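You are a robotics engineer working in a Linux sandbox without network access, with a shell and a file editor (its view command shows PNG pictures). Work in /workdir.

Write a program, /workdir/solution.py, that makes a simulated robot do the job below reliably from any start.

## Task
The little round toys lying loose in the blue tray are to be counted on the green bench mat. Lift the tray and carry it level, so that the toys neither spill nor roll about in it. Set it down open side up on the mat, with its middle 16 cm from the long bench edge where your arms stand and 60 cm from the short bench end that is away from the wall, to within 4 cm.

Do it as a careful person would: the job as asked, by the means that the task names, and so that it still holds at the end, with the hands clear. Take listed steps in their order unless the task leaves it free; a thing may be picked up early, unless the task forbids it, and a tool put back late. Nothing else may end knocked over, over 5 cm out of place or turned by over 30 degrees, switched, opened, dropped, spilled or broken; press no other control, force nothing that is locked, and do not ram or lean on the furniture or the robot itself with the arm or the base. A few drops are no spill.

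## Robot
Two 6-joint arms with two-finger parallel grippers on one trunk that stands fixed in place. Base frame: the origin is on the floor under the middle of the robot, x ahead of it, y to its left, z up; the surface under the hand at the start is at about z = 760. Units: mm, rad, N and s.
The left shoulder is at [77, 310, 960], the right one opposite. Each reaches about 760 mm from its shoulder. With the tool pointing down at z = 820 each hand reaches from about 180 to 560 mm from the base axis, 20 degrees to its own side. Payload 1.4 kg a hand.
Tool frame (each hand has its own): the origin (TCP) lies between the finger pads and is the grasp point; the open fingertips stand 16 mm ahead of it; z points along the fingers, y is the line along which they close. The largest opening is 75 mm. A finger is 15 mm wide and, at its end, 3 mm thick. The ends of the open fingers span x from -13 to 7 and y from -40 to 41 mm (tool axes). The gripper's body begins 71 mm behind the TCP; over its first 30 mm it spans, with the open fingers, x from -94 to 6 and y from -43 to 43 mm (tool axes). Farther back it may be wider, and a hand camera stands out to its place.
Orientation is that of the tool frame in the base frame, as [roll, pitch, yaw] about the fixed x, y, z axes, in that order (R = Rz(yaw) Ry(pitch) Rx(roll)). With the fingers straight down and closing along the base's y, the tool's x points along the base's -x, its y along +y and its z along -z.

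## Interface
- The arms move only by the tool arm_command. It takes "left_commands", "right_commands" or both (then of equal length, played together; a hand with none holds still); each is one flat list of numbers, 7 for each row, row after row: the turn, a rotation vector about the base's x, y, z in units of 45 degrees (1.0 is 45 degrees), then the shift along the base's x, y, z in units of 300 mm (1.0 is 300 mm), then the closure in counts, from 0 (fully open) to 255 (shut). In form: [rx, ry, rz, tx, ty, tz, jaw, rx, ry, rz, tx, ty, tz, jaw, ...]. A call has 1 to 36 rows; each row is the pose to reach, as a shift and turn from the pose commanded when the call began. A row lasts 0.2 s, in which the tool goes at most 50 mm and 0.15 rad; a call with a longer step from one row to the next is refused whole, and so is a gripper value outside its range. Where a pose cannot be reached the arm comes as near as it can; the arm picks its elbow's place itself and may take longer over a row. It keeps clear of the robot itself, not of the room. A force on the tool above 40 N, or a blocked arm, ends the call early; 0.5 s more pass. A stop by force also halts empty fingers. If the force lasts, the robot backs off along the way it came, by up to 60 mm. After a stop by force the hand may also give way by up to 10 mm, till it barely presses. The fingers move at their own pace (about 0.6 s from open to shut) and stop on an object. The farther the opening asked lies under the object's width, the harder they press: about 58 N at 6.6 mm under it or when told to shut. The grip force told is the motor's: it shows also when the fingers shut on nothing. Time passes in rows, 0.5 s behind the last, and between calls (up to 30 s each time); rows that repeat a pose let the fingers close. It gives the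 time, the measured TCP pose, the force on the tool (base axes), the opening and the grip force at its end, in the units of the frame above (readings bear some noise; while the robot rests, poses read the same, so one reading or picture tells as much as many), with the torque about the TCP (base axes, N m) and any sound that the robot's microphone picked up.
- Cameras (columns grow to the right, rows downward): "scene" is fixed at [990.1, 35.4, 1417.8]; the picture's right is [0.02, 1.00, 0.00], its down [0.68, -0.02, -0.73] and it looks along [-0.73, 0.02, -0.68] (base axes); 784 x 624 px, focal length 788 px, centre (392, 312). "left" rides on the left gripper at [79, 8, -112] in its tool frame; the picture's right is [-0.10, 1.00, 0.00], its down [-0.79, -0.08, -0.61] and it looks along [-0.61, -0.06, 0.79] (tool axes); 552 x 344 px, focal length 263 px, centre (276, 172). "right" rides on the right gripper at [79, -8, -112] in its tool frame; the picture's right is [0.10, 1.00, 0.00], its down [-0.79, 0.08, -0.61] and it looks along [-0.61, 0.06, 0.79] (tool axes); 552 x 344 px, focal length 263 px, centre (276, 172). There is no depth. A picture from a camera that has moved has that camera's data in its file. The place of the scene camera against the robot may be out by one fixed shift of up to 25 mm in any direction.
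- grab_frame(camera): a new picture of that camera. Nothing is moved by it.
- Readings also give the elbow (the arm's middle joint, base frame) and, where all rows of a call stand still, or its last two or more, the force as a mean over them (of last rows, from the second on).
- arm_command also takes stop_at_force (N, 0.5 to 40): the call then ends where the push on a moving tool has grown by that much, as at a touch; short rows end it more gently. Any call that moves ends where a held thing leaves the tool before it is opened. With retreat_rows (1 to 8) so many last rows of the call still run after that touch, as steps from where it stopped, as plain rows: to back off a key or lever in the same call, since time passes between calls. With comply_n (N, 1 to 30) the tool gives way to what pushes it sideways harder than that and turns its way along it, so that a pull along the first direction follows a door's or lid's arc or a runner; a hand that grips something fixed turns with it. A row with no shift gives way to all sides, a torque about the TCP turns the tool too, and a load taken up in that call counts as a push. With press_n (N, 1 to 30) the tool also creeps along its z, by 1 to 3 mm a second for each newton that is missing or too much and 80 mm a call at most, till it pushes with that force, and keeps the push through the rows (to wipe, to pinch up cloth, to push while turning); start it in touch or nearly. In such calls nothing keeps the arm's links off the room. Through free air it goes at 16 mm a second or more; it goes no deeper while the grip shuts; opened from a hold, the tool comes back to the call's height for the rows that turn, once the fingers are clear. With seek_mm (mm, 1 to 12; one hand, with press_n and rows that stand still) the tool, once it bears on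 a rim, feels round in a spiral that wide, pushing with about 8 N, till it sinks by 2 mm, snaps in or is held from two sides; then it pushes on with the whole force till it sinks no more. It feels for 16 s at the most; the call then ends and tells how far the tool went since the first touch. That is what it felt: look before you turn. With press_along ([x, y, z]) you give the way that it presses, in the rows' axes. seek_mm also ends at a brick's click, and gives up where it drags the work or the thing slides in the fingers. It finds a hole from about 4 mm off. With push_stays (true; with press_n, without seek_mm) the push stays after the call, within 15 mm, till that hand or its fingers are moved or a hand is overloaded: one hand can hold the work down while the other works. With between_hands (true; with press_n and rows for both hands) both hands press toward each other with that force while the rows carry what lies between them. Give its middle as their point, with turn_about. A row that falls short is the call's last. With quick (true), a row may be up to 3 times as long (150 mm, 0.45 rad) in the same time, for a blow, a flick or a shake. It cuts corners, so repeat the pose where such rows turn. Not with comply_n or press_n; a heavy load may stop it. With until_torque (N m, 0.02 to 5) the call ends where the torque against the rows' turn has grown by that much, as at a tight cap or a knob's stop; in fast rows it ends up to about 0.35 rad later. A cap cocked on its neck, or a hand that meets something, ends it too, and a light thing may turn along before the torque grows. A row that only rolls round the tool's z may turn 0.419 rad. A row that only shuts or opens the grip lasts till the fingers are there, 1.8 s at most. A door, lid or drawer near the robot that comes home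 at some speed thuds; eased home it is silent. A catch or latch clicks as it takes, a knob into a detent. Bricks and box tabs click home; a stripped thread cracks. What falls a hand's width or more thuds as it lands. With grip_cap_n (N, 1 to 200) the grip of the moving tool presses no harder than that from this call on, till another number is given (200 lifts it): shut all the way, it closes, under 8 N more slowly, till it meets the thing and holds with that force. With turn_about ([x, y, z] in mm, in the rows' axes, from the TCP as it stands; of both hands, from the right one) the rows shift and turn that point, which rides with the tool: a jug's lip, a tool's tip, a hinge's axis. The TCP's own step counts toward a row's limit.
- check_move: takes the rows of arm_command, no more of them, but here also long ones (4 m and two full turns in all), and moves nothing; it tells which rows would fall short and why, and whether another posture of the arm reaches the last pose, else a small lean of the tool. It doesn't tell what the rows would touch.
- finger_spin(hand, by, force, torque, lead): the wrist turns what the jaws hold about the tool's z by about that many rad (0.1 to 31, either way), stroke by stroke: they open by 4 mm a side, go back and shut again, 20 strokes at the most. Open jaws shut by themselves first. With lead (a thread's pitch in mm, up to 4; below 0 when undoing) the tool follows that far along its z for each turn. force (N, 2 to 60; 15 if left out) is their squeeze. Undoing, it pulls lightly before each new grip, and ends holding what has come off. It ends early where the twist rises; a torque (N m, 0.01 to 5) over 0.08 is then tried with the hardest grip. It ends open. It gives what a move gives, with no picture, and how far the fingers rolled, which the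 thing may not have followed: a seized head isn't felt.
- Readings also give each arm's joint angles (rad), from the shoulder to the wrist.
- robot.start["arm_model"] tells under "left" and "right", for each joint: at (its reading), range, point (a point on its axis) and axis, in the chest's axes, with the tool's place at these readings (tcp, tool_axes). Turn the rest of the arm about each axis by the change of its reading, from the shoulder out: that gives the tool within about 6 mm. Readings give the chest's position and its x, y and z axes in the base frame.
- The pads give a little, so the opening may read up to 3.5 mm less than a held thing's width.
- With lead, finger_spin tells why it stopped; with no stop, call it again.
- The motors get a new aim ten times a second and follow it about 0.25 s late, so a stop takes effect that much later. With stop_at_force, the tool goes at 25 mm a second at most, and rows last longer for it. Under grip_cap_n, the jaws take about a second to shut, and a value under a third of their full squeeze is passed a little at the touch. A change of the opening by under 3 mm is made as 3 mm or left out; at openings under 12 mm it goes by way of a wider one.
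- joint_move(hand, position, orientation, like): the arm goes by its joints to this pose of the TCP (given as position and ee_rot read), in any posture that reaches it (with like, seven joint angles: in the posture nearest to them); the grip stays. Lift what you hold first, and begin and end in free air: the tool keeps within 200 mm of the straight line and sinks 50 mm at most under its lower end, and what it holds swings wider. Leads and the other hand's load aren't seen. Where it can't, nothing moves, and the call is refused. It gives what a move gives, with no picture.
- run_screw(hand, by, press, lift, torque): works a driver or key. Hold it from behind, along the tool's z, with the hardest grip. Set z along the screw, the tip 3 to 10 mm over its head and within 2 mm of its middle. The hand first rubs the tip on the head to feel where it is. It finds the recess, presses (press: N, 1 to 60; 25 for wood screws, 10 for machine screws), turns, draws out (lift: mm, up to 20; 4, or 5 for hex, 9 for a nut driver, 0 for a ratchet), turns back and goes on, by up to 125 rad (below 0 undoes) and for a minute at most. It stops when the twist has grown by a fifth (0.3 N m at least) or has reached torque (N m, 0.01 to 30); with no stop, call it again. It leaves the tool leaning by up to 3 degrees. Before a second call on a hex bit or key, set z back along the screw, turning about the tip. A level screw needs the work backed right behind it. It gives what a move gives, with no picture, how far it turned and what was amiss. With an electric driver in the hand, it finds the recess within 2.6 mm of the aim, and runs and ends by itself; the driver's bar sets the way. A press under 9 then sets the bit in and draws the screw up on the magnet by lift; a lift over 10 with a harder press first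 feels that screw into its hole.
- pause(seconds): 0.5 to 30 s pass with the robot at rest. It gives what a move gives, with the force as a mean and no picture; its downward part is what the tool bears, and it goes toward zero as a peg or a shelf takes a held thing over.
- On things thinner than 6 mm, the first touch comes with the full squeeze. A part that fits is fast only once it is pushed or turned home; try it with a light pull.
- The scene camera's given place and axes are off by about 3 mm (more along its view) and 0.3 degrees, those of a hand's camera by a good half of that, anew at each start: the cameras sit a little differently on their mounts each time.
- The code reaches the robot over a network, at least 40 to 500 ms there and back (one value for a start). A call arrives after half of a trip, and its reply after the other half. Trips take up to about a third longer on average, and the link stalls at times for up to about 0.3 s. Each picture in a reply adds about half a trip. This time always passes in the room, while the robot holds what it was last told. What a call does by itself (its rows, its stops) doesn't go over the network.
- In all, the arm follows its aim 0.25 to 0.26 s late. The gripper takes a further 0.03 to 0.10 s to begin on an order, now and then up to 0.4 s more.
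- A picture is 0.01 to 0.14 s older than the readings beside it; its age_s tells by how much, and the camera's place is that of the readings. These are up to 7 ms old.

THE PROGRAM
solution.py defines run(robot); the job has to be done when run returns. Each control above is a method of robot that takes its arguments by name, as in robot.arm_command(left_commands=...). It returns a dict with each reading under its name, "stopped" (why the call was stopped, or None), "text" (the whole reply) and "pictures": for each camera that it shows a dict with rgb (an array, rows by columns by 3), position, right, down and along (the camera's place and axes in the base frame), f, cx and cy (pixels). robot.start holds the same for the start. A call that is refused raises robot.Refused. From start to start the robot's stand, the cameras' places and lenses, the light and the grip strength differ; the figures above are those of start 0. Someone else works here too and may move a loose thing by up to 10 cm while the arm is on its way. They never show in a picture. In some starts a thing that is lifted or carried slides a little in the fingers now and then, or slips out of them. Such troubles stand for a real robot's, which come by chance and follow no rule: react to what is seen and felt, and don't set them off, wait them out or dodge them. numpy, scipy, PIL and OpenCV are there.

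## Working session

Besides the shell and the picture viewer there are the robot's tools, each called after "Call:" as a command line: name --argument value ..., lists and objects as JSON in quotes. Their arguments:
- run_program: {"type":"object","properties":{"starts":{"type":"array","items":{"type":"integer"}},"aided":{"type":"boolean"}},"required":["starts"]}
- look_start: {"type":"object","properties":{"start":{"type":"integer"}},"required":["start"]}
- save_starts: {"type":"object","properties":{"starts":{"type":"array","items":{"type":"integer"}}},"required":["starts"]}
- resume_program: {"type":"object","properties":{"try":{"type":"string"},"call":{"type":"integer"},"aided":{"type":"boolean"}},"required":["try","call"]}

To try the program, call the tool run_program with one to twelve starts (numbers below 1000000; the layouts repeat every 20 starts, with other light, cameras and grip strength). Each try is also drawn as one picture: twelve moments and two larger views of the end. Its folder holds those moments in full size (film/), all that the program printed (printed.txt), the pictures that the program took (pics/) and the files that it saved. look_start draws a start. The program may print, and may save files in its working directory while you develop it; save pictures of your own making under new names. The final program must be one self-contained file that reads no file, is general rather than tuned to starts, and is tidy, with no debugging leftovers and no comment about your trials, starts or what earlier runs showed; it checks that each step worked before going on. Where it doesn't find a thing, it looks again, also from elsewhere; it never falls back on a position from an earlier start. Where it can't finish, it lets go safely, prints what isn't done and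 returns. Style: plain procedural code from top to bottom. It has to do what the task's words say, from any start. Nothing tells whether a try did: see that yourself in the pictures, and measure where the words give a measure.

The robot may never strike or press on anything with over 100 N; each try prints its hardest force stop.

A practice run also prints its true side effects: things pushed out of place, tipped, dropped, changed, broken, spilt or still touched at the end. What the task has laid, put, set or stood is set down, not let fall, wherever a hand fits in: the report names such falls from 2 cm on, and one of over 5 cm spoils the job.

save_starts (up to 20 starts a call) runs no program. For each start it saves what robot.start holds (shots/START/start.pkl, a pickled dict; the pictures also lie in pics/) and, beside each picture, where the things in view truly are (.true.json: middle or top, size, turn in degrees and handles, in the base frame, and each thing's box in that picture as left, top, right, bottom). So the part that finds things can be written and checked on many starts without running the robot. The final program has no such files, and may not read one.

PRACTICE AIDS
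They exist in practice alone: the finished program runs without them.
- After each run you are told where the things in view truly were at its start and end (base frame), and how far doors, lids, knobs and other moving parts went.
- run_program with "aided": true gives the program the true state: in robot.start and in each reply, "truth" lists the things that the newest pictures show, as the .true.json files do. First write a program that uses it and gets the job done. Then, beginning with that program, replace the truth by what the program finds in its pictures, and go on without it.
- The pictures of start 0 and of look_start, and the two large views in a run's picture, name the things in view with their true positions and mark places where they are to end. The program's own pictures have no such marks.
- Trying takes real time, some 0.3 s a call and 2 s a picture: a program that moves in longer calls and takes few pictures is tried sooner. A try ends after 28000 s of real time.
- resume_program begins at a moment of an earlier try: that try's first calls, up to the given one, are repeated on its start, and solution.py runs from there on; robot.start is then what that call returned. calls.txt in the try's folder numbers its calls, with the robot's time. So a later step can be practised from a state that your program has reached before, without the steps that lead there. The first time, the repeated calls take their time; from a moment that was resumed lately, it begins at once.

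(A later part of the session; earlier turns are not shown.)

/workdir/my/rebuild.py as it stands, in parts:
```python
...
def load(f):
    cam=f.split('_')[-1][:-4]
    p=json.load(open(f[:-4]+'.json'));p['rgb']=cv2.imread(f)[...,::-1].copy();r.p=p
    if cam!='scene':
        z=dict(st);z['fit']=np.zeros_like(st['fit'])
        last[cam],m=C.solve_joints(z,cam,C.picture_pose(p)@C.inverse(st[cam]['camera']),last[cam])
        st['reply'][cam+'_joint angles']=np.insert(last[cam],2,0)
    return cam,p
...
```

Call:
run_program --starts '[31400,31401,31402,31403,31404,31405,31406,31407,31408,31409,31410,31411]' --aided false

```text
start 31400: the program ran to its end; ended at 122 s after 74 calls; force stops 0; side effects: none; picture: runs/027_start31400/film.png
truly, at the start (base frame, mm): parts tray middle [636.0, 99.0, 785.0], turned -45.0 degrees; bench top [594.0, -311.0, 760.0], turned -135.0 degrees; light pen plug middle [344.0, -343.0, 767.0], turned -45.0 degrees; light pen middle [305.0, -439.0, 767.0], turned -135.0 degrees; television plug middle [675.0, -214.0, 857.0], turned -123.0 degrees; television mains cord middle [400.0, -501.0, 791.0]; phono plug middle [489.0, -460.0, 765.0], turned 74.0 degrees; power meter middle [695.0, -183.0, 809.0], turned -123.0 degrees; meter reset key middle [715.0, -188.0, 840.0], slid to -0.0 (shut 0.0, open 1.0); console reset button middle [579.0, -473.0, 831.0], slid to -0.0 (shut 0.0, open 3.0); toy blob middle [622.0, 141.0, 777.0], turned -135.0 degrees; meter mode key middle [728.0, -168.0, 840.0], slid to -0.0 (shut 0.0, open 1.0); console power switch middle [611.0, -473.0, 832.0], slid to 12.0 (shut 0.0, open 12.0); toy blob middle [651.0, 57.0, 777.0], turned -135.0 degrees; gamepad plug middle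 [698.0, -367.0, 791.0], turned 179.0 degrees; power adapter middle [743.0, -102.0, 811.0], turned -123.0 degrees
truly, at the end (base frame, mm): parts tray middle [362.0, -159.0, 785.0], turned -49.0 degrees; bench top [594.0, -311.0, 760.0], turned -135.0 degrees; toy blob middle [351.0, -115.0, 777.0], turned -139.0 degrees; light pen cord middle [171.0, -535.0, 763.0]; toy blob middle [373.0, -202.0, 777.0], turned -139.0 degrees; light pen middle [305.0, -439.0, 767.0], turned -135.0 degrees; television remote seven key middle [327.0, -585.0, 779.0], slid to -0.0 (shut 0.0, open 1.0); television remote aspect key middle [310.0, -614.0, 779.0], slid to -0.0 (shut 0.0, open 1.0); television remote four key middle [334.0, -573.0, 779.0], slid to -0.0 (shut 0.0, open 1.0); television remote left key middle [302.0, -628.0, 779.0], slid to -0.0 (shut 0.0, open 1.0); television remote quieter key middle [293.0, -642.0, 779.0], slid to -0.0 (shut 0.0, open 1.0); television volume up key middle [201.0, -792.0, 980.0], slid to -0.0 (shut 0.0, open 2.0); television volume down key middle [201.0, -790.0, 957.0], slid to -0.0 (shut 0.0, open 2.0); television down key middle [201.0, -794.0, 1004.0], slid to -0.0 (shut 0.0, open 2.0); television remote menu key middle [285.0, -660.0, 779.0], slid to -0.0 (shut 0.0, open 1.0); television remote zero key middle [333.0, -605.0, 779.0], slid to -0.0 (shut 0.0, open 1.0)
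truly, parts that move: meter reset key slides from 0 (shut) to 1 (open) mm: -0 at the start, -0 to -0 on the way, -0 at the end; console reset button slides from 0 (shut) to 3 (open) mm: -0 at the start, -0 to -0 on the way, -0 at the end; meter mode key slides from 0 (shut) to 1 (open) mm: -0 at the start, -0 to -0 on the way, -0 at the end; console power switch slides from 0 (shut) to 12 (open) mm: 12 at the start, 12 to 12 on the way, 12 at the end; television remote seven key slides from 0 (shut) to 1 (open) mm: -0 at the start, -0 to -0 on the way, -0 at the end; television remote aspect key slides from 0 (shut) to 1 (open) mm: -0 at the start, -0 to -0 on the way, -0 at the end; television remote four key slides from 0 (shut) to 1 (open) mm: -0 at the start, -0 to -0 on the way, -0 at the end; television remote left key slides from 0 (shut) to 1 (open) mm: -0 at the start, -0 to -0 on the way, -0 at the end
Done: the tray stands 3 mm from its place and the hands are clear.

start 31401: the program ran to its end; ended at 148 s after 76 calls; force stops 0; side effects: none; picture: runs/027_start31401/film.png
truly, at the start (base frame, mm): parts tray middle [566.0, 170.0, 785.0], turned -45.0 degrees; bench top [523.0, -240.0, 760.0], turned -135.0 degrees; light pen plug middle [274.0, -272.0, 767.0], turned -45.0 degrees; television plug middle [605.0, -143.0, 857.0], turned -123.0 degrees; light pen middle [234.0, -368.0, 767.0], turned -135.0 degrees; power meter middle [624.0, -113.0, 809.0], turned -123.0 degrees; toy blob middle [552.0, 212.0, 777.0], turned -135.0 degrees; meter reset key middle [644.0, -118.0, 840.0], slid to -0.0 (shut 0.0, open 1.0); phono plug middle [418.0, -389.0, 765.0], turned 74.0 degrees; meter mode key middle [657.0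, -98.0, 840.0], slid to -0.0 (shut 0.0, open 1.0); television mains cord middle [329.0, -431.0, 791.0]; toy blob middle [580.0, 127.0, 777.0], turned -135.0 degrees; console reset button middle [508.0, -402.0, 831.0], slid to -0.0 (shut 0.0, open 3.0); console power switch middle [540.0, -403.0, 832.0], slid to 12.0 (shut 0.0, open 12.0); power adapter middle [673.0, -31.0, 811.0], turned -123.0 degrees; gamepad plug middle [627.0, -296.0, 791.0], turned 179.0 degrees
truly, at the end (base frame, mm): parts tray middle [305.0, -90.0, 785.0], turned -81.0 degrees; bench top [523.0, -240.0, 760.0], turned -135.0 degrees; light pen cord middle [100.0, -464.0, 763.0]; toy blob middle [318.0, -47.0, 777.0], turned -171.0 degrees; television down key middle [130.0, -723.0, 1004.0], slid to -0.0 (shut 0.0, open 2.0); toy blob middle [291.0, -132.0, 777.0], turned -171.0 degrees; television remote aspect key middle [239.0, -543.0, 779.0], slid to -0.0 (shut 0.0, open 1.0); television remote left key middle [231.0, -557.0, 779.0], slid to -0.0 (shut 0.0, open 1.0); television remote quieter key middle [223.0, -571.0, 779.0], slid to -0.0 (shut 0.0, open 1.0); television remote seven key middle [257.0, -514.0, 779.0], slid to -0.0 (shut 0.0, open 1.0); television remote four key middle [264.0, -502.0, 779.0], slid to -0.0 (shut 0.0, open 1.0); television remote menu key middle [214.0, -589.0, 779.0], slid to -0.0 (shut 0.0, open 1.0); television remote one key middle [271.0, -490.0, 779.0], slid to -0.0 (shut 0.0, open 1.0); light pen middle [234.0, -368.0, 767.0], turned -135.0 degrees; television remote up key middle [252.0, -551.0, 779.0], slid to -0.0 (shut 0.0, open 1.0); television remote zero key middle [262.0, -534.0, 779.0], slid to -0.0 (shut 0.0, open 1.0)
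truly, parts that move: meter reset key slides from 0 (shut) to 1 (open) mm: -0 at the start, -0 to -0 on the way, -0 at the end; meter mode key slides from 0 (shut) to 1 (open) mm: -0 at the start, -0 to -0 on the way, -0 at the end; console reset button slides from 0 (shut) to 3 (open) mm: -0 at the start, -0 to -0 on the way, -0 at the end; console power switch slides from 0 (shut) to 12 (open) mm: 12 at the start, 12 to 12 on the way, 12 at the end; television remote power key slides from 0 (shut) to 1 (open) mm: -0 at the start, -0 to -0 on the way, -0 at the end; television remote one key slides from 0 (shut) to 1 (open) mm: -0 at the start, -0 to -0 on the way, -0 at the end; television remote source key slides from 0 (shut) to 1 (open) mm: -0 at the start, -0 to -0 on the way, -0 at the end; television remote two key slides from 0 (shut) to 1 (open) mm: -0 at the start, -0 to -0 on the way, -0 at the end
Done: the tray stands 17 mm from its place and the hands are clear.

start 31402: the program ran to its end; ended at 115 s after 75 calls; force stops 0; side effects: none; picture: runs/027_start31402/film.png
truly, at the start (base frame, mm): parts tray middle [601.0, 134.0, 785.0], turned -45.0 degrees; bench top [559.0, -276.0, 760.0], turned -135.0 degrees; light pen plug middle [309.0, -308.0, 767.0], turned -45.0 degrees; light pen middle [270.0, -404.0, 767.0], turned -135.0 degrees; toy blob middle [587.0, 177.0, 777.0], turned -135.0 degrees; television plug middle [640.0, -178.0, 857.0], turned -123.0 degrees; television mains cord middle [364.0, -466.0, 791.0]; toy blob middle [615.0, 92.0, 777.0], turned -135.0 degrees; phono plug middle [453.0, -425.0, 765.0], turned 74.0 degrees; power meter middle [660.0, -148.0, 809.0], turned -123.0 degrees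; meter reset key middle [680.0, -153.0, 840.0], slid to -0.0 (shut 0.0, open 1.0); console reset button middle [544.0, -437.0, 831.0], slid to -0.0 (shut 0.0, open 3.0); meter mode key middle [693.0, -133.0, 840.0], slid to -0.0 (shut 0.0, open 1.0); console power switch middle [576.0, -438.0, 832.0], slid to 12.0 (shut 0.0, open 12.0); light pen cord middle [136.0, -499.0, 763.0]; power adapter middle [708.0, -66.0, 811.0], turned -123.0 degrees
truly, at the end (base frame, mm): parts tray middle [329.0, -126.0, 785.0], turned -49.0 degrees; bench top [559.0, -276.0, 760.0], turned -135.0 degrees; toy blob middle [317.0, -83.0, 777.0], turned -139.0 degrees; light pen cord middle [136.0, -499.0, 763.0]; toy blob middle [340.0, -170.0, 777.0], turned -139.0 degrees; light pen middle [270.0, -404.0, 767.0], turned -135.0 degrees; television volume up key middle [166.0, -757.0, 980.0], slid to -0.0 (shut 0.0, open 2.0); television remote aspect key middle [275.0, -579.0, 779.0], slid to -0.0 (shut 0.0, open 1.0); television down key middle [166.0, -759.0, 1004.0], slid to -0.0 (shut 0.0, open 2.0); television remote seven key middle [292.0, -550.0, 779.0], slid to -0.0 (shut 0.0, open 1.0); television remote left key middle [266.0, -593.0, 779.0], slid to -0.0 (shut 0.0, open 1.0); television remote quieter key middle [258.0, -606.0, 779.0], slid to -0.0 (shut 0.0, open 1.0); television remote menu key middle [249.0, -624.0, 779.0], slid to -0.0 (shut 0.0, open 1.0); television remote up key middle [287.0, -587.0, 779.0], slid to -0.0 (shut 0.0, open 1.0); television remote zero key middle [298.0, -569.0, 779.0], slid to -0.0 (shut 0.0, open 1.0); television remote eight key middle [305.0, -557.0, 779.0], slid to -0.0 (shut 0.0, open 1.0)
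truly, parts that move: meter reset key slides from 0 (shut) to 1 (open) mm: -0 at the start, -0 to -0 on the way, -0 at the end; console reset button slides from 0 (shut) to 3 (open) mm: -0 at the start, -0 to -0 on the way, -0 at the end; meter mode key slides from 0 (shut) to 1 (open) mm: -0 at the start, -0 to -0 on the way, -0 at the end; console power switch slides from 0 (shut) to 12 (open) mm: 12 at the start, 12 to 12 on the way, 12 at the end; television down key slides from 0 (shut) to 2 (open) mm: -0 at the start, -0 to -0 on the way, -0 at the end; television remote aspect key slides from 0 (shut) to 1 (open) mm: -0 at the start, -0 to -0 on the way, -0 at the end; television up key slides from 0 (shut) to 2 (open) mm: -0 at the start, -0 to -0 on the way, -0 at the end; television remote seven key slides from 0 (shut) to 1 (open) mm: -0 at the start, -0 to -0 on the way, -0 at the end
Done: the tray stands 3 mm from its place and the hands are clear.

start 31403: the program ran to its end; ended at 237 s after 137 calls; force stops 0; side effects: none; picture: runs/027_start31403/film.png
truly, at the start (base frame, mm): parts tray middle [636.0, 99.0, 785.0], turned -45.0 degrees; bench top [594.0, -311.0, 760.0], turned -135.0 degrees; light pen plug middle [344.0, -343.0, 767.0], turned -45.0 degrees; light pen middle [305.0, -439.0, 767.0], turned -135.0 degrees; television mains cord middle [400.0, -501.0, 791.0]; television plug middle [675.0, -214.0, 857.0], turned -123.0 degrees; phono plug middle [489.0, -460.0, 765.0], turned 74.0 degrees; console reset button middle [579.0, -473.0, 831.0], slid to -0.0 (shut 0.0, open 3.0); power meter middle [695.0, -183.0, 809.0], turned -123.0 degrees; meter reset key middle [715.0, -188.0, 840.0],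 slid to -0.0 (shut 0.0, open 1.0); console power switch middle [611.0, -473.0, 832.0], slid to 12.0 (shut 0.0, open 12.0); meter mode key middle [728.0, -168.0, 840.0], slid to -0.0 (shut 0.0, open 1.0); gamepad plug middle [698.0, -367.0, 791.0], turned 179.0 degrees; light pen cord middle [171.0, -535.0, 763.0]; black lead middle [477.0, -571.0, 762.0]; power adapter middle [743.0, -102.0, 811.0], turned -123.0 degrees
truly, at the end (base frame, mm): parts tray middle [367.0, -161.0, 785.0], turned -50.0 degrees; bench top [594.0, -311.0, 760.0], turned -135.0 degrees; toy blob middle [360.0, -122.0, 777.0], turned -139.0 degrees; light pen cord middle [171.0, -535.0, 763.0]; toy blob middle [380.0, -206.0, 777.0], turned -140.0 degrees; light pen middle [305.0, -439.0, 767.0], turned -135.0 degrees; television remote seven key middle [327.0, -585.0, 779.0], slid to -0.0 (shut 0.0, open 1.0); television remote aspect key middle [310.0, -614.0, 779.0], slid to -0.0 (shut 0.0, open 1.0); television remote four key middle [334.0, -573.0, 779.0], slid to -0.0 (shut 0.0, open 1.0); television remote one key middle [342.0, -561.0, 779.0], slid to -0.0 (shut 0.0, open 1.0); television remote left key middle [302.0, -628.0, 779.0], slid to -0.0 (shut 0.0, open 1.0); television remote quieter key middle [293.0, -642.0, 779.0], slid to -0.0 (shut 0.0, open 1.0); television volume up key middle [201.0, -792.0, 980.0], slid to -0.0 (shut 0.0, open 2.0); television volume down key middle [201.0, -790.0, 957.0], slid to -0.0 (shut 0.0, open 2.0); television down key middle [201.0, -794.0, 1004.0], slid to -0.0 (shut 0.0, open 2.0); television remote menu key middle [285.0, -660.0, 779.0], slid to -0.0 (shut 0.0, open 1.0)
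truly, parts that move: console reset button slides from 0 (shut) to 3 (open) mm: -0 at the start, -0 to -0 on the way, -0 at the end; meter reset key slides from 0 (shut) to 1 (open) mm: -0 at the start, -0 to -0 on the way, -0 at the end; console power switch slides from 0 (shut) to 12 (open) mm: 12 at the start, 12 to 12 on the way, 12 at the end; meter mode key slides from 0 (shut) to 1 (open) mm: -0 at the start, -0 to -0 on the way, -0 at the end; television remote seven key slides from 0 (shut) to 1 (open) mm: -0 at the start, -0 to -0 on the way, -0 at the end; television remote four key slides from 0 (shut) to 1 (open) mm: -0 at the start, -0 to -0 on the way, -0 at the end; television remote aspect key slides from 0 (shut) to 1 (open) mm: -0 at the start, -0 to -0 on the way, -0 at the end; television remote left key slides from 0 (shut) to 1 (open) mm: -0 at the start, -0 to -0 on the way, -0 at the end
The tray slid in the fingers and is set down for a new grip.
The tray slid in the fingers and is set down for a new grip.
Done: the tray stands 1 mm from its place and the hands are clear.

start 31404: the program ran to its end; ended at 127 s after 75 calls; force stops 0; side effects: none; picture: runs/027_start31404/film.png
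truly, at the start (base frame, mm): parts tray middle [566.0, 170.0, 785.0], turned -45.0 degrees; bench top [523.0, -240.0, 760.0], turned -135.0 degrees; light pen plug middle [274.0, -272.0, 767.0], turned -45.0 degrees; light pen middle [234.0, -368.0, 767.0], turned -135.0 degrees; television plug middle [605.0, -143.0, 857.0], turned -123.0 degrees; power meter middle [624.0, -112.0, 809.0], turned -123.0 degrees; meter reset key middle [644.0, -118.0, 840.0], slid to -0.0 (shut 0.0, open 1.0); television mains cord middle [329.0, -430.0, 791.0]; phono plug middle [418.0, -389.0, 765.0], turned 74.0 degrees; meter mode key middle [657.0, -98.0, 840.0], slid to -0.0 (shut 0.0, open 1.0); toy blob middle [580.0, 127.0, 777.0], turned -135.0 degrees; power adapter middle [673.0, -31.0, 811.0], turned -123.0 degrees; console reset button middle [508.0, -402.0, 831.0], slid to -0.0 (shut 0.0, open 3.0); toy blob middle [552.0, 212.0, 777.0], turned -135.0 degrees
truly, at the end (base frame, mm): parts tray middle [304.0, -82.0, 785.0], turned -85.0 degrees; bench top [523.0, -240.0, 760.0], turned -135.0 degrees; light pen cord middle [100.0, -464.0, 763.0]; toy blob middle [320.0, -41.0, 777.0], turned -175.0 degrees; television down key middle [130.0, -723.0, 1004.0], slid to -0.0 (shut 0.0, open 2.0); television remote aspect key middle [239.0, -543.0, 779.0], slid to -0.0 (shut 0.0, open 1.0); television remote left key middle [231.0, -557.0, 779.0], slid to -0.0 (shut 0.0, open 1.0); toy blob middle [288.0, -124.0, 777.0], turned -175.0 degrees; television remote quieter key middle [223.0, -571.0, 779.0], slid to -0.0 (shut 0.0, open 1.0); television remote seven key middle [257.0, -514.0, 779.0], slid to -0.0 (shut 0.0, open 1.0); television remote menu key middle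 [214.0, -589.0, 779.0], slid to -0.0 (shut 0.0, open 1.0); television remote four key middle [264.0, -502.0, 779.0], slid to -0.0 (shut 0.0, open 1.0); television remote one key middle [271.0, -490.0, 779.0], slid to -0.0 (shut 0.0, open 1.0); television remote up key middle [252.0, -551.0, 779.0], slid to -0.0 (shut 0.0, open 1.0); television remote zero key middle [262.0, -534.0, 779.0], slid to -0.0 (shut 0.0, open 1.0); television remote down key middle [236.0, -579.0, 779.0], slid to -0.0 (shut 0.0, open 1.0)
truly, parts that move: meter reset key slides from 0 (shut) to 1 (open) mm: -0 at the start, -0 to -0 on the way, -0 at the end; meter mode key slides from 0 (shut) to 1 (open) mm: -0 at the start, -0 to -0 on the way, -0 at the end; console reset button slides from 0 (shut) to 3 (open) mm: -0 at the start, -0 to -0 on the way, -0 at the end; television remote power key slides from 0 (shut) to 1 (open) mm: -0 at the start, -0 to -0 on the way, -0 at the end; television remote one key slides from 0 (shut) to 1 (open) mm: -0 at the start, -0 to -0 on the way, -0 at the end; console power switch slides from 0 (shut) to 12 (open) mm: 12 at the start, 12 to 12 on the way, 12 at the end; television remote source key slides from 0 (shut) to 1 (open) mm: -0 at the start, -0 to -0 on the way, -0 at the end; television remote two key slides from 0 (shut) to 1 (open) mm: -0 at the start, -0 to -0 on the way, -0 at the end
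Done: the tray stands 22 mm from its place and the hands are clear.

start 31405: the program ran to its end; ended at 114 s after 75 calls; force stops 0; side effects: none; picture: runs/027_start31405/film.png
truly, at the start (base frame, mm): parts tray middle [601.0, 134.0, 785.0], turned -45.0 degrees; bench top [559.0, -276.0, 760.0], turned -135.0 degrees; light pen plug middle [309.0, -308.0, 767.0], turned -45.0 degrees; light pen middle [270.0, -404.0, 767.0], turned -135.0 degrees; television plug middle [640.0, -178.0, 857.0], turned -123.0 degrees; television mains cord middle [364.0, -466.0, 791.0]; power meter middle [660.0, -148.0, 809.0], turned -123.0 degrees; phono plug middle [453.0, -425.0, 765.0], turned 74.0 degrees; meter reset key middle [680.0, -153.0, 840.0], slid to -0.0 (shut 0.0, open 1.0)
truly, at the end (base frame, mm): parts tray middle [327.0, -128.0, 785.0], turned -53.0 degrees; bench top [559.0, -276.0, 760.0], turned -135.0 degrees; toy blob middle [319.0, -84.0, 777.0], turned -143.0 degrees; light pen cord middle [136.0, -499.0, 763.0]; toy blob middle [335.0, -172.0, 777.0], turned -143.0 degrees; light pen middle [270.0, -404.0, 767.0], turned -135.0 degrees; television volume up key middle [166.0, -757.0, 980.0], slid to -0.0 (shut 0.0, open 2.0); television down key middle [166.0, -759.0, 1004.0], slid to -0.0 (shut 0.0, open 2.0); television remote aspect key middle [275.0, -579.0, 779.0], slid to -0.0 (shut 0.0, open 1.0); television remote left key middle [266.0, -593.0, 779.0], slid to -0.0 (shut 0.0, open 1.0); television remote seven key middle [292.0, -550.0, 779.0], slid to -0.0 (shut 0.0, open 1.0); television remote quieter key middle [258.0, -606.0, 779.0], slid to -0.0 (shut 0.0, open 1.0); television remote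 menu key middle [249.0, -624.0, 779.0], slid to -0.0 (shut 0.0, open 1.0); television remote up key middle [287.0, -587.0, 779.0], slid to -0.0 (shut 0.0, open 1.0); television remote zero key middle [298.0, -569.0, 779.0], slid to -0.0 (shut 0.0, open 1.0); television remote eight key middle [305.0, -557.0, 779.0], slid to -0.0 (shut 0.0, open 1.0)
truly, parts that move: meter reset key slides from 0 (shut) to 1 (open) mm: -0 at the start, -0 to -0 on the way, -0 at the end; console reset button slides from 0 (shut) to 3 (open) mm: -0 at the start, -0 to -0 on the way, -0 at the end; console power switch slides from 0 (shut) to 12 (open) mm: 12 at the start, 12 to 12 on the way, 12 at the end; meter mode key slides from 0 (shut) to 1 (open) mm: -0 at the start, -0 to -0 on the way, -0 at the end; television volume up key slides from 0 (shut) to 2 (open) mm: -0 at the start, -0 to -0 on the way, -0 at the end; television down key slides from 0 (shut) to 2 (open) mm: -0 at the start, -0 to -0 on the way, -0 at the end; television remote aspect key slides from 0 (shut) to 1 (open) mm: -0 at the start, -0 to -0 on the way, -0 at the end; television remote left key slides from 0 (shut) to 1 (open) mm: -0 at the start, -0 to -0 on the way, -0 at the end
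Done: the tray stands 4 mm from its place and the hands are clear.

start 31406: the program ran to its end; ended at 161 s after 79 calls; force stops 0; side effects: none; picture: runs/027_start31406/film.png
truly, at the start (base frame, mm): parts tray middle [636.0, 99.0, 785.0], turned -45.0 degrees; bench top [594.0, -311.0, 760.0], turned -135.0 degrees; light pen plug middle [344.0, -343.0, 767.0], turned -45.0 degrees; light pen middle [305.0, -439.0, 767.0], turned -135.0 degrees; television plug middle [675.0, -214.0, 857.0], turned -123.0 degrees; television mains cord middle [400.0, -501.0, 791.0]; power meter middle [695.0, -183.0, 809.0], turned -123.0 degrees; phono plug middle [489.0, -460.0, 765.0], turned 74.0 degrees; meter reset key middle [715.0, -188.0, 840.0], slid to -0.0 (shut 0.0, open 1.0); toy blob middle [651.0, 57.0, 777.0], turned -135.0 degrees; meter mode key middle [728.0, -168.0, 840.0], slid to -0.0 (shut 0.0, open 1.0)
truly, at the end (base frame, mm): parts tray middle [365.0, -164.0, 785.0], turned -49.0 degrees; bench top [594.0, -311.0, 760.0], turned -135.0 degrees; toy blob middle [354.0, -121.0, 777.0], turned -139.0 degrees; light pen cord middle [171.0, -535.0, 763.0]; toy blob middle [375.0, -206.0, 777.0], turned -139.0 degrees; light pen middle [305.0, -439.0, 767.0], turned -135.0 degrees; television remote seven key middle [327.0, -585.0, 779.0], slid to -0.0 (shut 0.0, open 1.0); television remote aspect key middle [310.0, -614.0, 779.0], slid to -0.0 (shut 0.0, open 1.0); television remote four key middle [335.0, -573.0, 779.0], slid to -0.0 (shut 0.0, open 1.0); television remote left key middle [302.0, -628.0, 779.0], slid to -0.0 (shut 0.0, open 1.0); television remote one key middle [342.0, -561.0, 779.0],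 slid to -0.0 (shut 0.0, open 1.0); television remote quieter key middle [293.0, -642.0, 779.0], slid to -0.0 (shut 0.0, open 1.0); television volume down key middle [201.0, -790.0, 957.0], slid to -0.0 (shut 0.0, open 2.0); television volume up key middle [201.0, -792.0, 980.0], slid to -0.0 (shut 0.0, open 2.0); television remote menu key middle [285.0, -660.0, 779.0], slid to -0.0 (shut 0.0, open 1.0); television down key middle [201.0, -794.0, 1004.0], slid to -0.0 (shut 0.0, open 2.0)
truly, parts that move: meter reset key slides from 0 (shut) to 1 (open) mm: -0 at the start, -0 to -0 on the way, -0 at the end; meter mode key slides from 0 (shut) to 1 (open) mm: -0 at the start, -0 to -0 on the way, -0 at the end; television remote seven key slides from 0 (shut) to 1 (open) mm: -0 at the start, -0 to -0 on the way, -0 at the end; television remote aspect key slides from 0 (shut) to 1 (open) mm: -0 at the start, -0 to -0 on the way, -0 at the end; television remote four key slides from 0 (shut) to 1 (open) mm: -0 at the start, -0 to -0 on the way, -0 at the end; television remote left key slides from 0 (shut) to 1 (open) mm: -0 at the start, -0 to -0 on the way, -0 at the end; television remote quieter key slides from 0 (shut) to 1 (open) mm: -0 at the start, -0 to -0 on the way, -0 at the end; television volume up key slides from 0 (shut) to 2 (open) mm: -0 at the start, -0 to -0 on the way, -0 at the end
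Done: the tray stands 1 mm from its place and the hands are clear.

start 31407: the program ran to its end; ended at 115 s after 75 calls; force stops 0; side effects: none; picture: runs/027_start31407/film.png
truly, at the start (base frame, mm): parts tray middle [566.0, 170.0, 785.0], turned -45.0 degrees; bench top [523.0, -240.0, 760.0], turned -135.0 degrees; light pen plug middle [274.0, -272.0, 767.0], turned -45.0 degrees; television plug middle [605.0, -143.0, 857.0], turned -123.0 degrees; power meter middle [624.0, -113.0, 809.0], turned -123.0 degrees; light pen middle [234.0, -368.0, 767.0], turned -135.0 degrees; meter reset key middle [644.0, -118.0, 840.0], slid to -0.0 (shut 0.0, open 1.0); meter mode key middle [657.0, -98.0, 840.0], slid to -0.0 (shut 0.0, open 1.0); phono plug middle [418.0, -389.0, 765.0], turned 74.0 degrees; television mains cord middle [329.0, -431.0, 791.0]; console reset button middle [508.0, -402.0, 831.0], slid to -0.0 (shut 0.0, open 3.0); power adapter middle [673.0, -31.0, 811.0], turned -123.0 degrees; toy blob middle [580.0, 127.0, 777.0], turned -135.0 degrees; console power switch middle [540.0, -403.0, 832.0], slid to 12.0 (shut 0.0, open 12.0); gamepad plug middle [627.0, -296.0, 791.0], turned 179.0 degrees; power board middle [685.0, -19.0, 777.0], turned -123.0 degrees
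truly, at the end (base frame, mm): parts tray middle [303.0, -85.0, 785.0], turned -85.0 degrees; bench top [523.0, -240.0, 760.0], turned -135.0 degrees; light pen cord middle [100.0, -464.0, 763.0]; toy blob middle [320.0, -43.0, 777.0], turned -175.0 degrees; toy blob middle [287.0, -126.0, 777.0], turned -175.0 degrees; television down key middle [130.0, -723.0, 1004.0], slid to -0.0 (shut 0.0, open 2.0); television remote aspect key middle [239.0, -543.0, 779.0], slid to -0.0 (shut 0.0, open 1.0); television remote left key middle [231.0, -557.0, 779.0], slid to -0.0 (shut 0.0, open 1.0); television remote seven key middle [257.0, -514.0, 779.0], slid to -0.0 (shut 0.0, open 1.0); television remote quieter key middle [223.0, -571.0, 779.0], slid to -0.0 (shut 0.0, open 1.0); light pen middle [234.0, -368.0, 767.0], turned -135.0 degrees; television remote menu key middle [214.0, -589.0, 779.0], slid to -0.0 (shut 0.0, open 1.0); television remote up key middle [252.0, -551.0, 779.0], slid to -0.0 (shut 0.0, open 1.0); television remote zero key middle [262.0, -534.0, 779.0], slid to -0.0 (shut 0.0, open 1.0); television remote eight key middle [269.0, -522.0, 779.0], slid to -0.0 (shut 0.0, open 1.0); television remote down key middle [235.0, -579.0, 779.0], slid to -0.0 (shut 0.0, open 1.0)
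truly, parts that move: meter reset key slides from 0 (shut) to 1 (open) mm: -0 at the start, -0 to -0 on the way, -0 at the end; meter mode key slides from 0 (shut) to 1 (open) mm: -0 at the start, -0 to -0 on the way, -0 at the end; console reset button slides from 0 (shut) to 3 (open) mm: -0 at the start, -0 to -0 on the way, -0 at the end; console power switch slides from 0 (shut) to 12 (open) mm: 12 at the start, 12 to 12 on the way, 12 at the end; television remote power key slides from 0 (shut) to 1 (open) mm: -0 at the start, -0 to -0 on the way, -0 at the end; television remote one key slides from 0 (shut) to 1 (open) mm: -0 at the start, -0 to -0 on the way, -0 at the end; television remote two key slides from 0 (shut) to 1 (open) mm: -0 at the start, -0 to -0 on the way, -0 at the end; television remote four key slides from 0 (shut) to 1 (open) mm: -0 at the start, -0 to -0 on the way, -0 at the end
Done: the tray stands 15 mm from its place and the hands are clear.

start 31408: the program ran to its end; ended at 115 s after 76 calls; force stops 0; side effects: none; picture: runs/027_start31408/film.png
truly, at the start (base frame, mm): parts tray middle [601.0, 134.0, 785.0], turned -45.0 degrees; bench top [559.0, -276.0, 760.0], turned -135.0 degrees; light pen plug middle [309.0, -308.0, 767.0], turned -45.0 degrees; light pen middle [269.0, -404.0, 767.0], turned -135.0 degrees; television plug middle [640.0, -179.0, 857.0], turned -123.0 degrees; power meter middle [660.0, -148.0, 809.0], turned -123.0 degrees; toy blob middle [587.0, 177.0, 777.0], turned -135.0 degrees; television mains cord middle [364.0, -466.0, 791.0]; meter reset key middle [680.0, -153.0, 840.0], slid to -0.0 (shut 0.0, open 1.0); phono plug middle [453.0, -425.0, 765.0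], turned 74.0 degrees; meter mode key middle [693.0, -133.0, 840.0], slid to -0.0 (shut 0.0, open 1.0); console reset button middle [544.0, -437.0, 831.0], slid to -0.0 (shut 0.0, open 3.0); toy blob middle [615.0, 92.0, 777.0], turned -135.0 degrees; power adapter middle [708.0, -67.0, 811.0], turned -123.0 degrees; console power switch middle [576.0, -438.0, 832.0], slid to 12.0 (shut 0.0, open 12.0); gamepad plug middle [663.0, -331.0, 791.0], turned 179.0 degrees
truly, at the end (base frame, mm): parts tray middle [330.0, -124.0, 785.0], turned -49.0 degrees; bench top [559.0, -276.0, 760.0], turned -135.0 degrees; toy blob middle [319.0, -81.0, 777.0], turned -139.0 degrees; light pen cord middle [136.0, -499.0, 763.0]; toy blob middle [342.0, -168.0, 777.0], turned -139.0 degrees; light pen middle [269.0, -404.0, 767.0], turned -135.0 degrees; television volume up key middle [166.0, -757.0, 980.0], slid to -0.0 (shut 0.0, open 2.0); television down key middle [166.0, -759.0, 1004.0], slid to -0.0 (shut 0.0, open 2.0); television remote aspect key middle [274.0, -579.0, 779.0], slid to -0.0 (shut 0.0, open 1.0); television remote left key middle [266.0, -593.0, 779.0], slid to -0.0 (shut 0.0, open 1.0); television remote seven key middle [292.0, -550.0, 779.0], slid to -0.0 (shut 0.0, open 1.0); television remote quieter key middle [258.0, -606.0, 779.0], slid to -0.0 (shut 0.0, open 1.0); television remote menu key middle [249.0, -624.0, 779.0], slid to -0.0 (shut 0.0, open 1.0); television remote up key middle [287.0, -587.0, 779.0], slid to -0.0 (shut 0.0, open 1.0); television remote zero key middle [298.0, -569.0, 779.0], slid to -0.0 (shut 0.0, open 1.0); television remote eight key middle [305.0, -557.0, 779.0], slid to -0.0 (shut 0.0, open 1.0)
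truly, parts that move: meter reset key slides from 0 (shut) to 1 (open) mm: -0 at the start, -0 to -0 on the way, -0 at the end; meter mode key slides from 0 (shut) to 1 (open) mm: -0 at the start, -0 to -0 on the way, -0 at the end; console reset button slides from 0 (shut) to 3 (open) mm: -0 at the start, -0 to -0 on the way, -0 at the end; console power switch slides from 0 (shut) to 12 (open) mm: 12 at the start, 12 to 12 on the way, 12 at the end; television down key slides from 0 (shut) to 2 (open) mm: -0 at the start, -0 to -0 on the way, -0 at the end; television remote aspect key slides from 0 (shut) to 1 (open) mm: -0 at the start, -0 to -0 on the way, -0 at the end; television up key slides from 0 (shut) to 2 (open) mm: -0 at the start, -0 to -0 on the way, -0 at the end; television remote seven key slides from 0 (shut) to 1 (open) mm: -0 at the start, -0 to -0 on the way, -0 at the end
Done: the tray stands 1 mm from its place and the hands are clear.

start 31409: the program ran to its end; ended at 136 s after 75 calls; force stops 0; side effects: none; picture: runs/027_start31409/film.png
truly, at the start (base frame, mm): parts tray middle [566.0, 170.0, 785.0], turned -45.0 degrees; bench top [523.0, -240.0, 760.0], turned -135.0 degrees; light pen plug middle [274.0, -272.0, 767.0], turned -45.0 degrees; toy blob middle [552.0, 212.0, 777.0], turned -135.0 degrees; toy blob middle [580.0, 127.0, 777.0], turned -135.0 degrees; television plug middle [605.0, -143.0, 857.0], turned -123.0 degrees; light pen middle [234.0, -368.0, 767.0], turned -135.0 degrees; power meter middle [624.0, -113.0, 809.0], turned -123.0 degrees; phono plug middle [418.0, -389.0, 765.0], turned 74.0 degrees; television mains cord middle [329.0, -431.0, 791.0]; meter reset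 key middle [644.0, -118.0, 840.0], slid to -0.0 (shut 0.0, open 1.0); console reset button middle [508.0, -402.0, 831.0], slid to -0.0 (shut 0.0, open 3.0); meter mode key middle [657.0, -98.0, 840.0], slid to -0.0 (shut 0.0, open 1.0); console power switch middle [540.0, -403.0, 832.0], slid to 12.0 (shut 0.0, open 12.0); television remote power key middle [280.0, -479.0, 779.0], slid to -0.0 (shut 0.0, open 1.0); gamepad plug middle [627.0, -296.0, 791.0], turned 179.0 degrees
truly, at the end (base frame, mm): parts tray middle [303.0, -84.0, 785.0], turned -85.0 degrees; bench top [523.0, -240.0, 760.0], turned -135.0 degrees; light pen cord middle [100.0, -464.0, 763.0]; toy blob middle [319.0, -43.0, 777.0], turned -175.0 degrees; television down key middle [130.0, -723.0, 1004.0], slid to -0.0 (shut 0.0, open 2.0); television up key middle [130.0, -725.0, 1027.0], slid to -0.0 (shut 0.0, open 2.0); toy blob middle [287.0, -126.0, 777.0], turned -175.0 degrees; television remote aspect key middle [239.0, -543.0, 779.0], slid to -0.0 (shut 0.0, open 1.0); television remote left key middle [231.0, -557.0, 779.0], slid to -0.0 (shut 0.0, open 1.0); television remote quieter key middle [223.0, -571.0, 779.0], slid to -0.0 (shut 0.0, open 1.0); television remote seven key middle [257.0, -514.0, 779.0], slid to -0.0 (shut 0.0, open 1.0); television remote four key middle [264.0, -502.0, 779.0], slid to -0.0 (shut 0.0, open 1.0); television remote menu key middle [214.0, -589.0, 779.0], slid to -0.0 (shut 0.0, open 1.0); television remote one key middle [271.0, -490.0, 779.0], slid to -0.0 (shut 0.0, open 1.0); television remote up key middle [252.0, -551.0, 779.0], slid to -0.0 (shut 0.0, open 1.0); television remote zero key middle [262.0, -534.0, 779.0], slid to -0.0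 (shut 0.0, open 1.0)
truly, parts that move: meter reset key slides from 0 (shut) to 1 (open) mm: -0 at the start, -0 to -0 on the way, -0 at the end; console reset button slides from 0 (shut) to 3 (open) mm: -0 at the start, -0 to -0 on the way, -0 at the end; meter mode key slides from 0 (shut) to 1 (open) mm: -0 at the start, -0 to -0 on the way, -0 at the end; console power switch slides from 0 (shut) to 12 (open) mm: 12 at the start, 12 to 12 on the way, 12 at the end; television remote power key slides from 0 (shut) to 1 (open) mm: -0 at the start, -0 to -0 on the way, -0 at the end; television remote one key slides from 0 (shut) to 1 (open) mm: -0 at the start, -0 to -0 on the way, -0 at the end; television remote source key slides from 0 (shut) to 1 (open) mm: -0 at the start, -0 to -0 on the way, -0 at the end; television remote two key slides from 0 (shut) to 1 (open) mm: -0 at the start, -0 to -0 on the way, -0 at the end
Done: the tray stands 15 mm from its place and the hands are clear.

start 31410: the program ran to its end; ended at 180 s after 109 calls; force stops 0; side effects: none; picture: runs/027_start31410/film.png
truly, at the start (base frame, mm): parts tray middle [601.0, 134.0, 785.0], turned -45.0 degrees; bench top [559.0, -276.0, 760.0], turned -135.0 degrees; light pen plug middle [309.0, -308.0, 767.0], turned -45.0 degrees; light pen middle [270.0, -404.0, 767.0], turned -135.0 degrees; television mains cord middle [364.0, -466.0, 791.0]
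truly, at the end (base frame, mm): parts tray middle [323.0, -126.0, 785.0], turned -49.0 degrees; bench top [559.0, -276.0, 760.0], turned -135.0 degrees; toy blob middle [312.0, -84.0, 777.0], turned -139.0 degrees; light pen cord middle [136.0, -499.0, 763.0]; toy blob middle [334.0, -168.0, 777.0], turned -141.0 degrees; light pen middle [270.0, -404.0, 767.0], turned -135.0 degrees; television volume up key middle [166.0, -757.0, 980.0], slid to -0.0 (shut 0.0, open 2.0); television remote aspect key middle [275.0, -579.0, 779.0], slid to -0.0 (shut 0.0, open 1.0); television down key middle [166.0, -759.0, 1004.0], slid to -0.0 (shut 0.0, open 2.0); television remote left key middle [266.0, -593.0, 779.0], slid to -0.0 (shut 0.0, open 1.0); television remote seven key middle [292.0, -550.0, 779.0], slid to -0.0 (shut 0.0, open 1.0); television remote quieter key middle [258.0, -606.0, 779.0], slid to -0.0 (shut 0.0, open 1.0); television remote four key middle [299.0, -538.0, 779.0], slid to -0.0 (shut 0.0, open 1.0); television remote one key middle [306.0, -526.0, 779.0], slid to -0.0 (shut 0.0, open 1.0); television remote menu key middle [249.0, -624.0, 779.0], slid to -0.0 (shut 0.0, open 1.0); television remote power key middle [316.0, -514.0, 779.0], slid to -0.0 (shut 0.0, open 1.0)
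truly, parts that move: console reset button slides from 0 (shut) to 3 (open) mm: -0 at the start, -0 to -0 on the way, -0 at the end; television remote power key slides from 0 (shut) to 1 (open) mm: -0 at the start, -0 to -0 on the way, -0 at the end; television remote one key slides from 0 (shut) to 1 (open) mm: -0 at the start, -0 to -0 on the way, -0 at the end; television remote four key slides from 0 (shut) to 1 (open) mm: -0 at the start, -0 to -0 on the way, -0 at the end; console power switch slides from 0 (shut) to 12 (open) mm: 12 at the start, 12 to 12 on the way, 12 at the end; meter reset key slides from 0 (shut) to 1 (open) mm: -0 at the start, -0 to -0 on the way, -0 at the end; meter mode key slides from 0 (shut) to 1 (open) mm: -0 at the start, -0 to -0 on the way, -0 at the end; television remote seven key slides from 0 (shut) to 1 (open) mm: -0 at the start, -0 to -0 on the way, -0 at the end
The tray slid in the fingers and is set down for a new grip.
Done: the tray stands 2 mm from its place and the hands are clear.

start 31411: the program ran to its end; ended at 132 s after 75 calls; force stops 0; side effects: none; picture: runs/027_start31411/film.png
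truly, at the start (base frame, mm): parts tray middle [566.0, 170.0, 785.0], turned -45.0 degrees; bench top [523.0, -240.0, 760.0], turned -135.0 degrees; light pen plug middle [274.0, -272.0, 767.0], turned -45.0 degrees; television plug middle [605.0, -143.0, 857.0], turned -123.0 degrees; power meter middle [624.0, -113.0, 809.0], turned -123.0 degrees; light pen middle [234.0, -368.0, 767.0], turned -135.0 degrees; meter reset key middle [644.0, -118.0, 840.0], slid to -0.0 (shut 0.0, open 1.0); meter mode key middle [657.0, -98.0, 840.0], slid to -0.0 (shut 0.0, open 1.0); phono plug middle [418.0, -389.0, 765.0], turned 74.0 degrees; television mains cord middle [329.0, -431.0, 791.0]; console reset button middle [508.0, -402.0, 831.0], slid to -0.0 (shut 0.0, open 3.0); power adapter middle [673.0, -31.0, 811.0], turned -123.0 degrees; toy blob middle [580.0, 127.0, 777.0], turned -135.0 degrees; console power switch middle [540.0, -403.0, 832.0], slid to 12.0 (shut 0.0, open 12.0); power board middle [685.0, -19.0, 777.0], turned -123.0 degrees; toy blob middle [552.0, 212.0, 777.0], turned -135.0 degrees
truly, at the end (base frame, mm): parts tray middle [310.0, -88.0, 785.0], turned -81.0 degrees; bench top [523.0, -240.0, 760.0], turned -135.0 degrees; light pen cord middle [100.0, -464.0, 763.0]; toy blob middle [323.0, -45.0, 777.0], turned -171.0 degrees; toy blob middle [296.0, -131.0, 777.0], turned -171.0 degrees; television down key middle [130.0, -723.0, 1004.0], slid to -0.0 (shut 0.0, open 2.0); television up key middle [130.0, -725.0, 1027.0], slid to -0.0 (shut 0.0, open 2.0); television remote aspect key middle [239.0, -543.0, 779.0], slid to -0.0 (shut 0.0, open 1.0); television remote left key middle [231.0, -557.0, 779.0], slid to -0.0 (shut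 0.0, open 1.0); light pen middle [234.0, -368.0, 767.0], turned -135.0 degrees; television remote seven key middle [257.0, -514.0, 779.0], slid to -0.0 (shut 0.0, open 1.0); television remote quieter key middle [223.0, -571.0, 779.0], slid to -0.0 (shut 0.0, open 1.0); television remote menu key middle [214.0, -589.0, 779.0], slid to -0.0 (shut 0.0, open 1.0); television remote up key middle [252.0, -551.0, 779.0], slid to -0.0 (shut 0.0, open 1.0); television remote zero key middle [262.0, -534.0, 779.0], slid to -0.0 (shut 0.0, open 1.0); television remote eight key middle [269.0, -522.0, 779.0], slid to -0.0 (shut 0.0, open 1.0)
truly, parts that move: meter reset key slides from 0 (shut) to 1 (open) mm: -0 at the start, -0 to -0 on the way, -0 at the end; meter mode key slides from 0 (shut) to 1 (open) mm: -0 at the start, -0 to -0 on the way, -0 at the end; console reset button slides from 0 (shut) to 3 (open) mm: -0 at the start, -0 to -0 on the way, -0 at the end; console power switch slides from 0 (shut) to 12 (open) mm: 12 at the start, 12 to 12 on the way, 12 at the end; power board switch turns from -12 (shut) to 12 (open) degrees: 12 at the start, 12 to 12 on the way, 12 at the end; television up key slides from 0 (shut) to 2 (open) mm: -0 at the start, -0 to -0 on the way, -0 at the end; television remote aspect key slides from 0 (shut) to 1 (open) mm: -0 at the start, -0 to -0 on the way, -0 at the end; television remote left key slides from 0 (shut) to 1 (open) mm: -0 at the start, -0 to -0 on the way, -0 at the end
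Done: the tray stands 17 mm from its place and the hands are clear.
```

```bash
cd /workdir && cmp solution.py runs/027_start31411/solution.py && echo "solution.py is the tried version" && python3 - <<'E'
import numpy as np,glob,json,cv2
goal={'A':(361,-163),'B':(325.5,-127.5),'C':(290,-92)}
R={31400:('A',362,-159,-49,(351,-115),(373,-202)),31401:('C',305,-90,-81,(318,-47),(291,-132)),31402:('B',329,-126,-49,(317,-83),(340,-170)),
31403:('A',367,-161,-50,(360,-122),(380,-206)),31404:('C',304,-82,-85,(320,-41),(288,-124)),31405:('B',327,-128,-53,(319,-84),(335,-172)),
31406:('A',365,-164,-49,(354,-121),(375,-206)),31407:('C',303,-85,-85,(320,-43),(287,-126)),31408:('B',330,-124,-49,(319,-81),(342,-168)),
31409:('C',303,-84,-85,(319,-43),(287,-126)),31410:('B',323,-126,-49,(312,-84),(334,-168)),31411:('C',310,-88,-81,(323,-45),(296,-131))}
def loc(p,c,a):
    a=np.radians(a);d=np.subtract(p,c);return np.array([d[0]*np.cos(a)+d[1]*np.sin(a),-d[0]*np.sin(a)+d[1]*np.cos(a)])
t0=[loc((587,177),(601,134),-45),loc((615,92),(601,134),-45)]
for s,(l,x,y,a,p,q) in R.items():
    print(s,'miss %.0f'%np.hypot(x-goal[l][0],y-goal[l][1]),'toy shift %.0f'%max(np.linalg.norm(loc(k,(x,y),a)-t) for k,t in zip((p,q),t0)),end='; ')
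rows=[]
for s in(31403,31410):
    fs=sorted(glob.glob(f'runs/027_start{s}/pics/*left.png'));z=[json.load(open(f[:-3]+'json'))['position'][2] for f in fs]
    ends=[i for i in range(1,len(z)) if z[i]>1020>z[i-1] and i>6][:-1]
    for e in ends:
        ims=[]
        for i in range(e-5,e):
            im=cv2.resize(cv2.imread(fs[i]),None,fx=.42,fy=.42,interpolation=cv2.INTER_AREA)
            cv2.putText(im,f'{s} z{z[i]:.0f}',(3,138),0,.45,(0,255,255),1);ims.append(im)
        rows.append(np.hstack(ims))
cv2.imwrite('my/v.png',np.vstack(rows))
E
```

```text
solution.py is the tried version
31400 miss 4 toy shift 0; 31401 miss 15 toy shift 1; 31402 miss 4 toy shift 1; 31403 miss 6 toy shift 6; 31404 miss 17 toy shift 1; 31405 miss 2 toy shift 1; 31406 miss 4 toy shift 1; 31407 miss 15 toy shift 0; 31408 miss 6 toy shift 1; 31409 miss 15 toy shift 1; 31410 miss 3 toy shift 2; 31411 miss 20 toy shift 1; 
```

View /workdir/my/v.png

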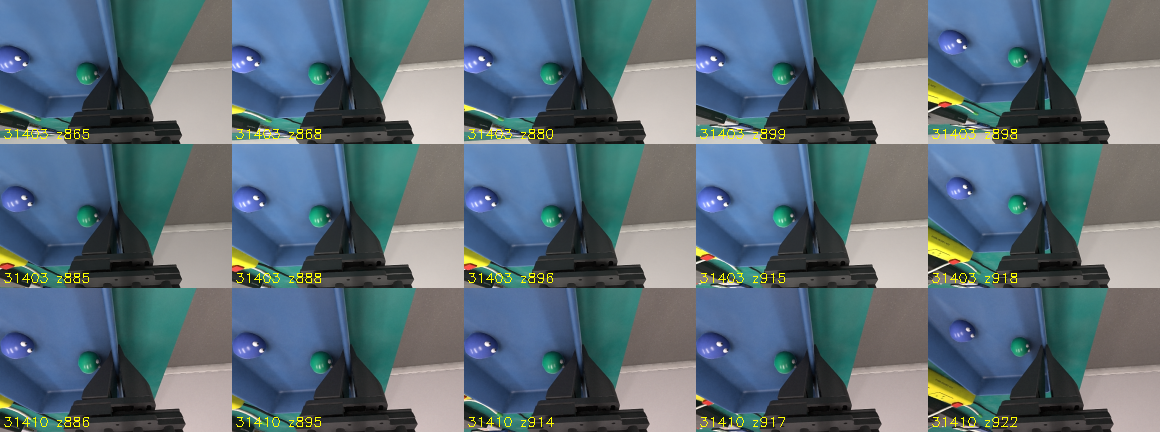

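```bash
cd /workdir && md5sum solution.py my/core.py && python3 -c "import ast;ast.parse(open('solution.py').read());print('parses')" && wc -l solution.py && grep -nE "open\(|pickle|np\.load|imread|imwrite|truth|\.save\(" solution.py; ls; ls -d */ | head -50
```

```text
3b0ff54d1398b65ee41c6887b840f58a  solution.py
3b0ff54d1398b65ee41c6887b840f58a  my/core.py
parses
1020 solution.py
my
pics
runs
shots
solution.py
start0
my/
pics/
runs/
shots/
start0/
```

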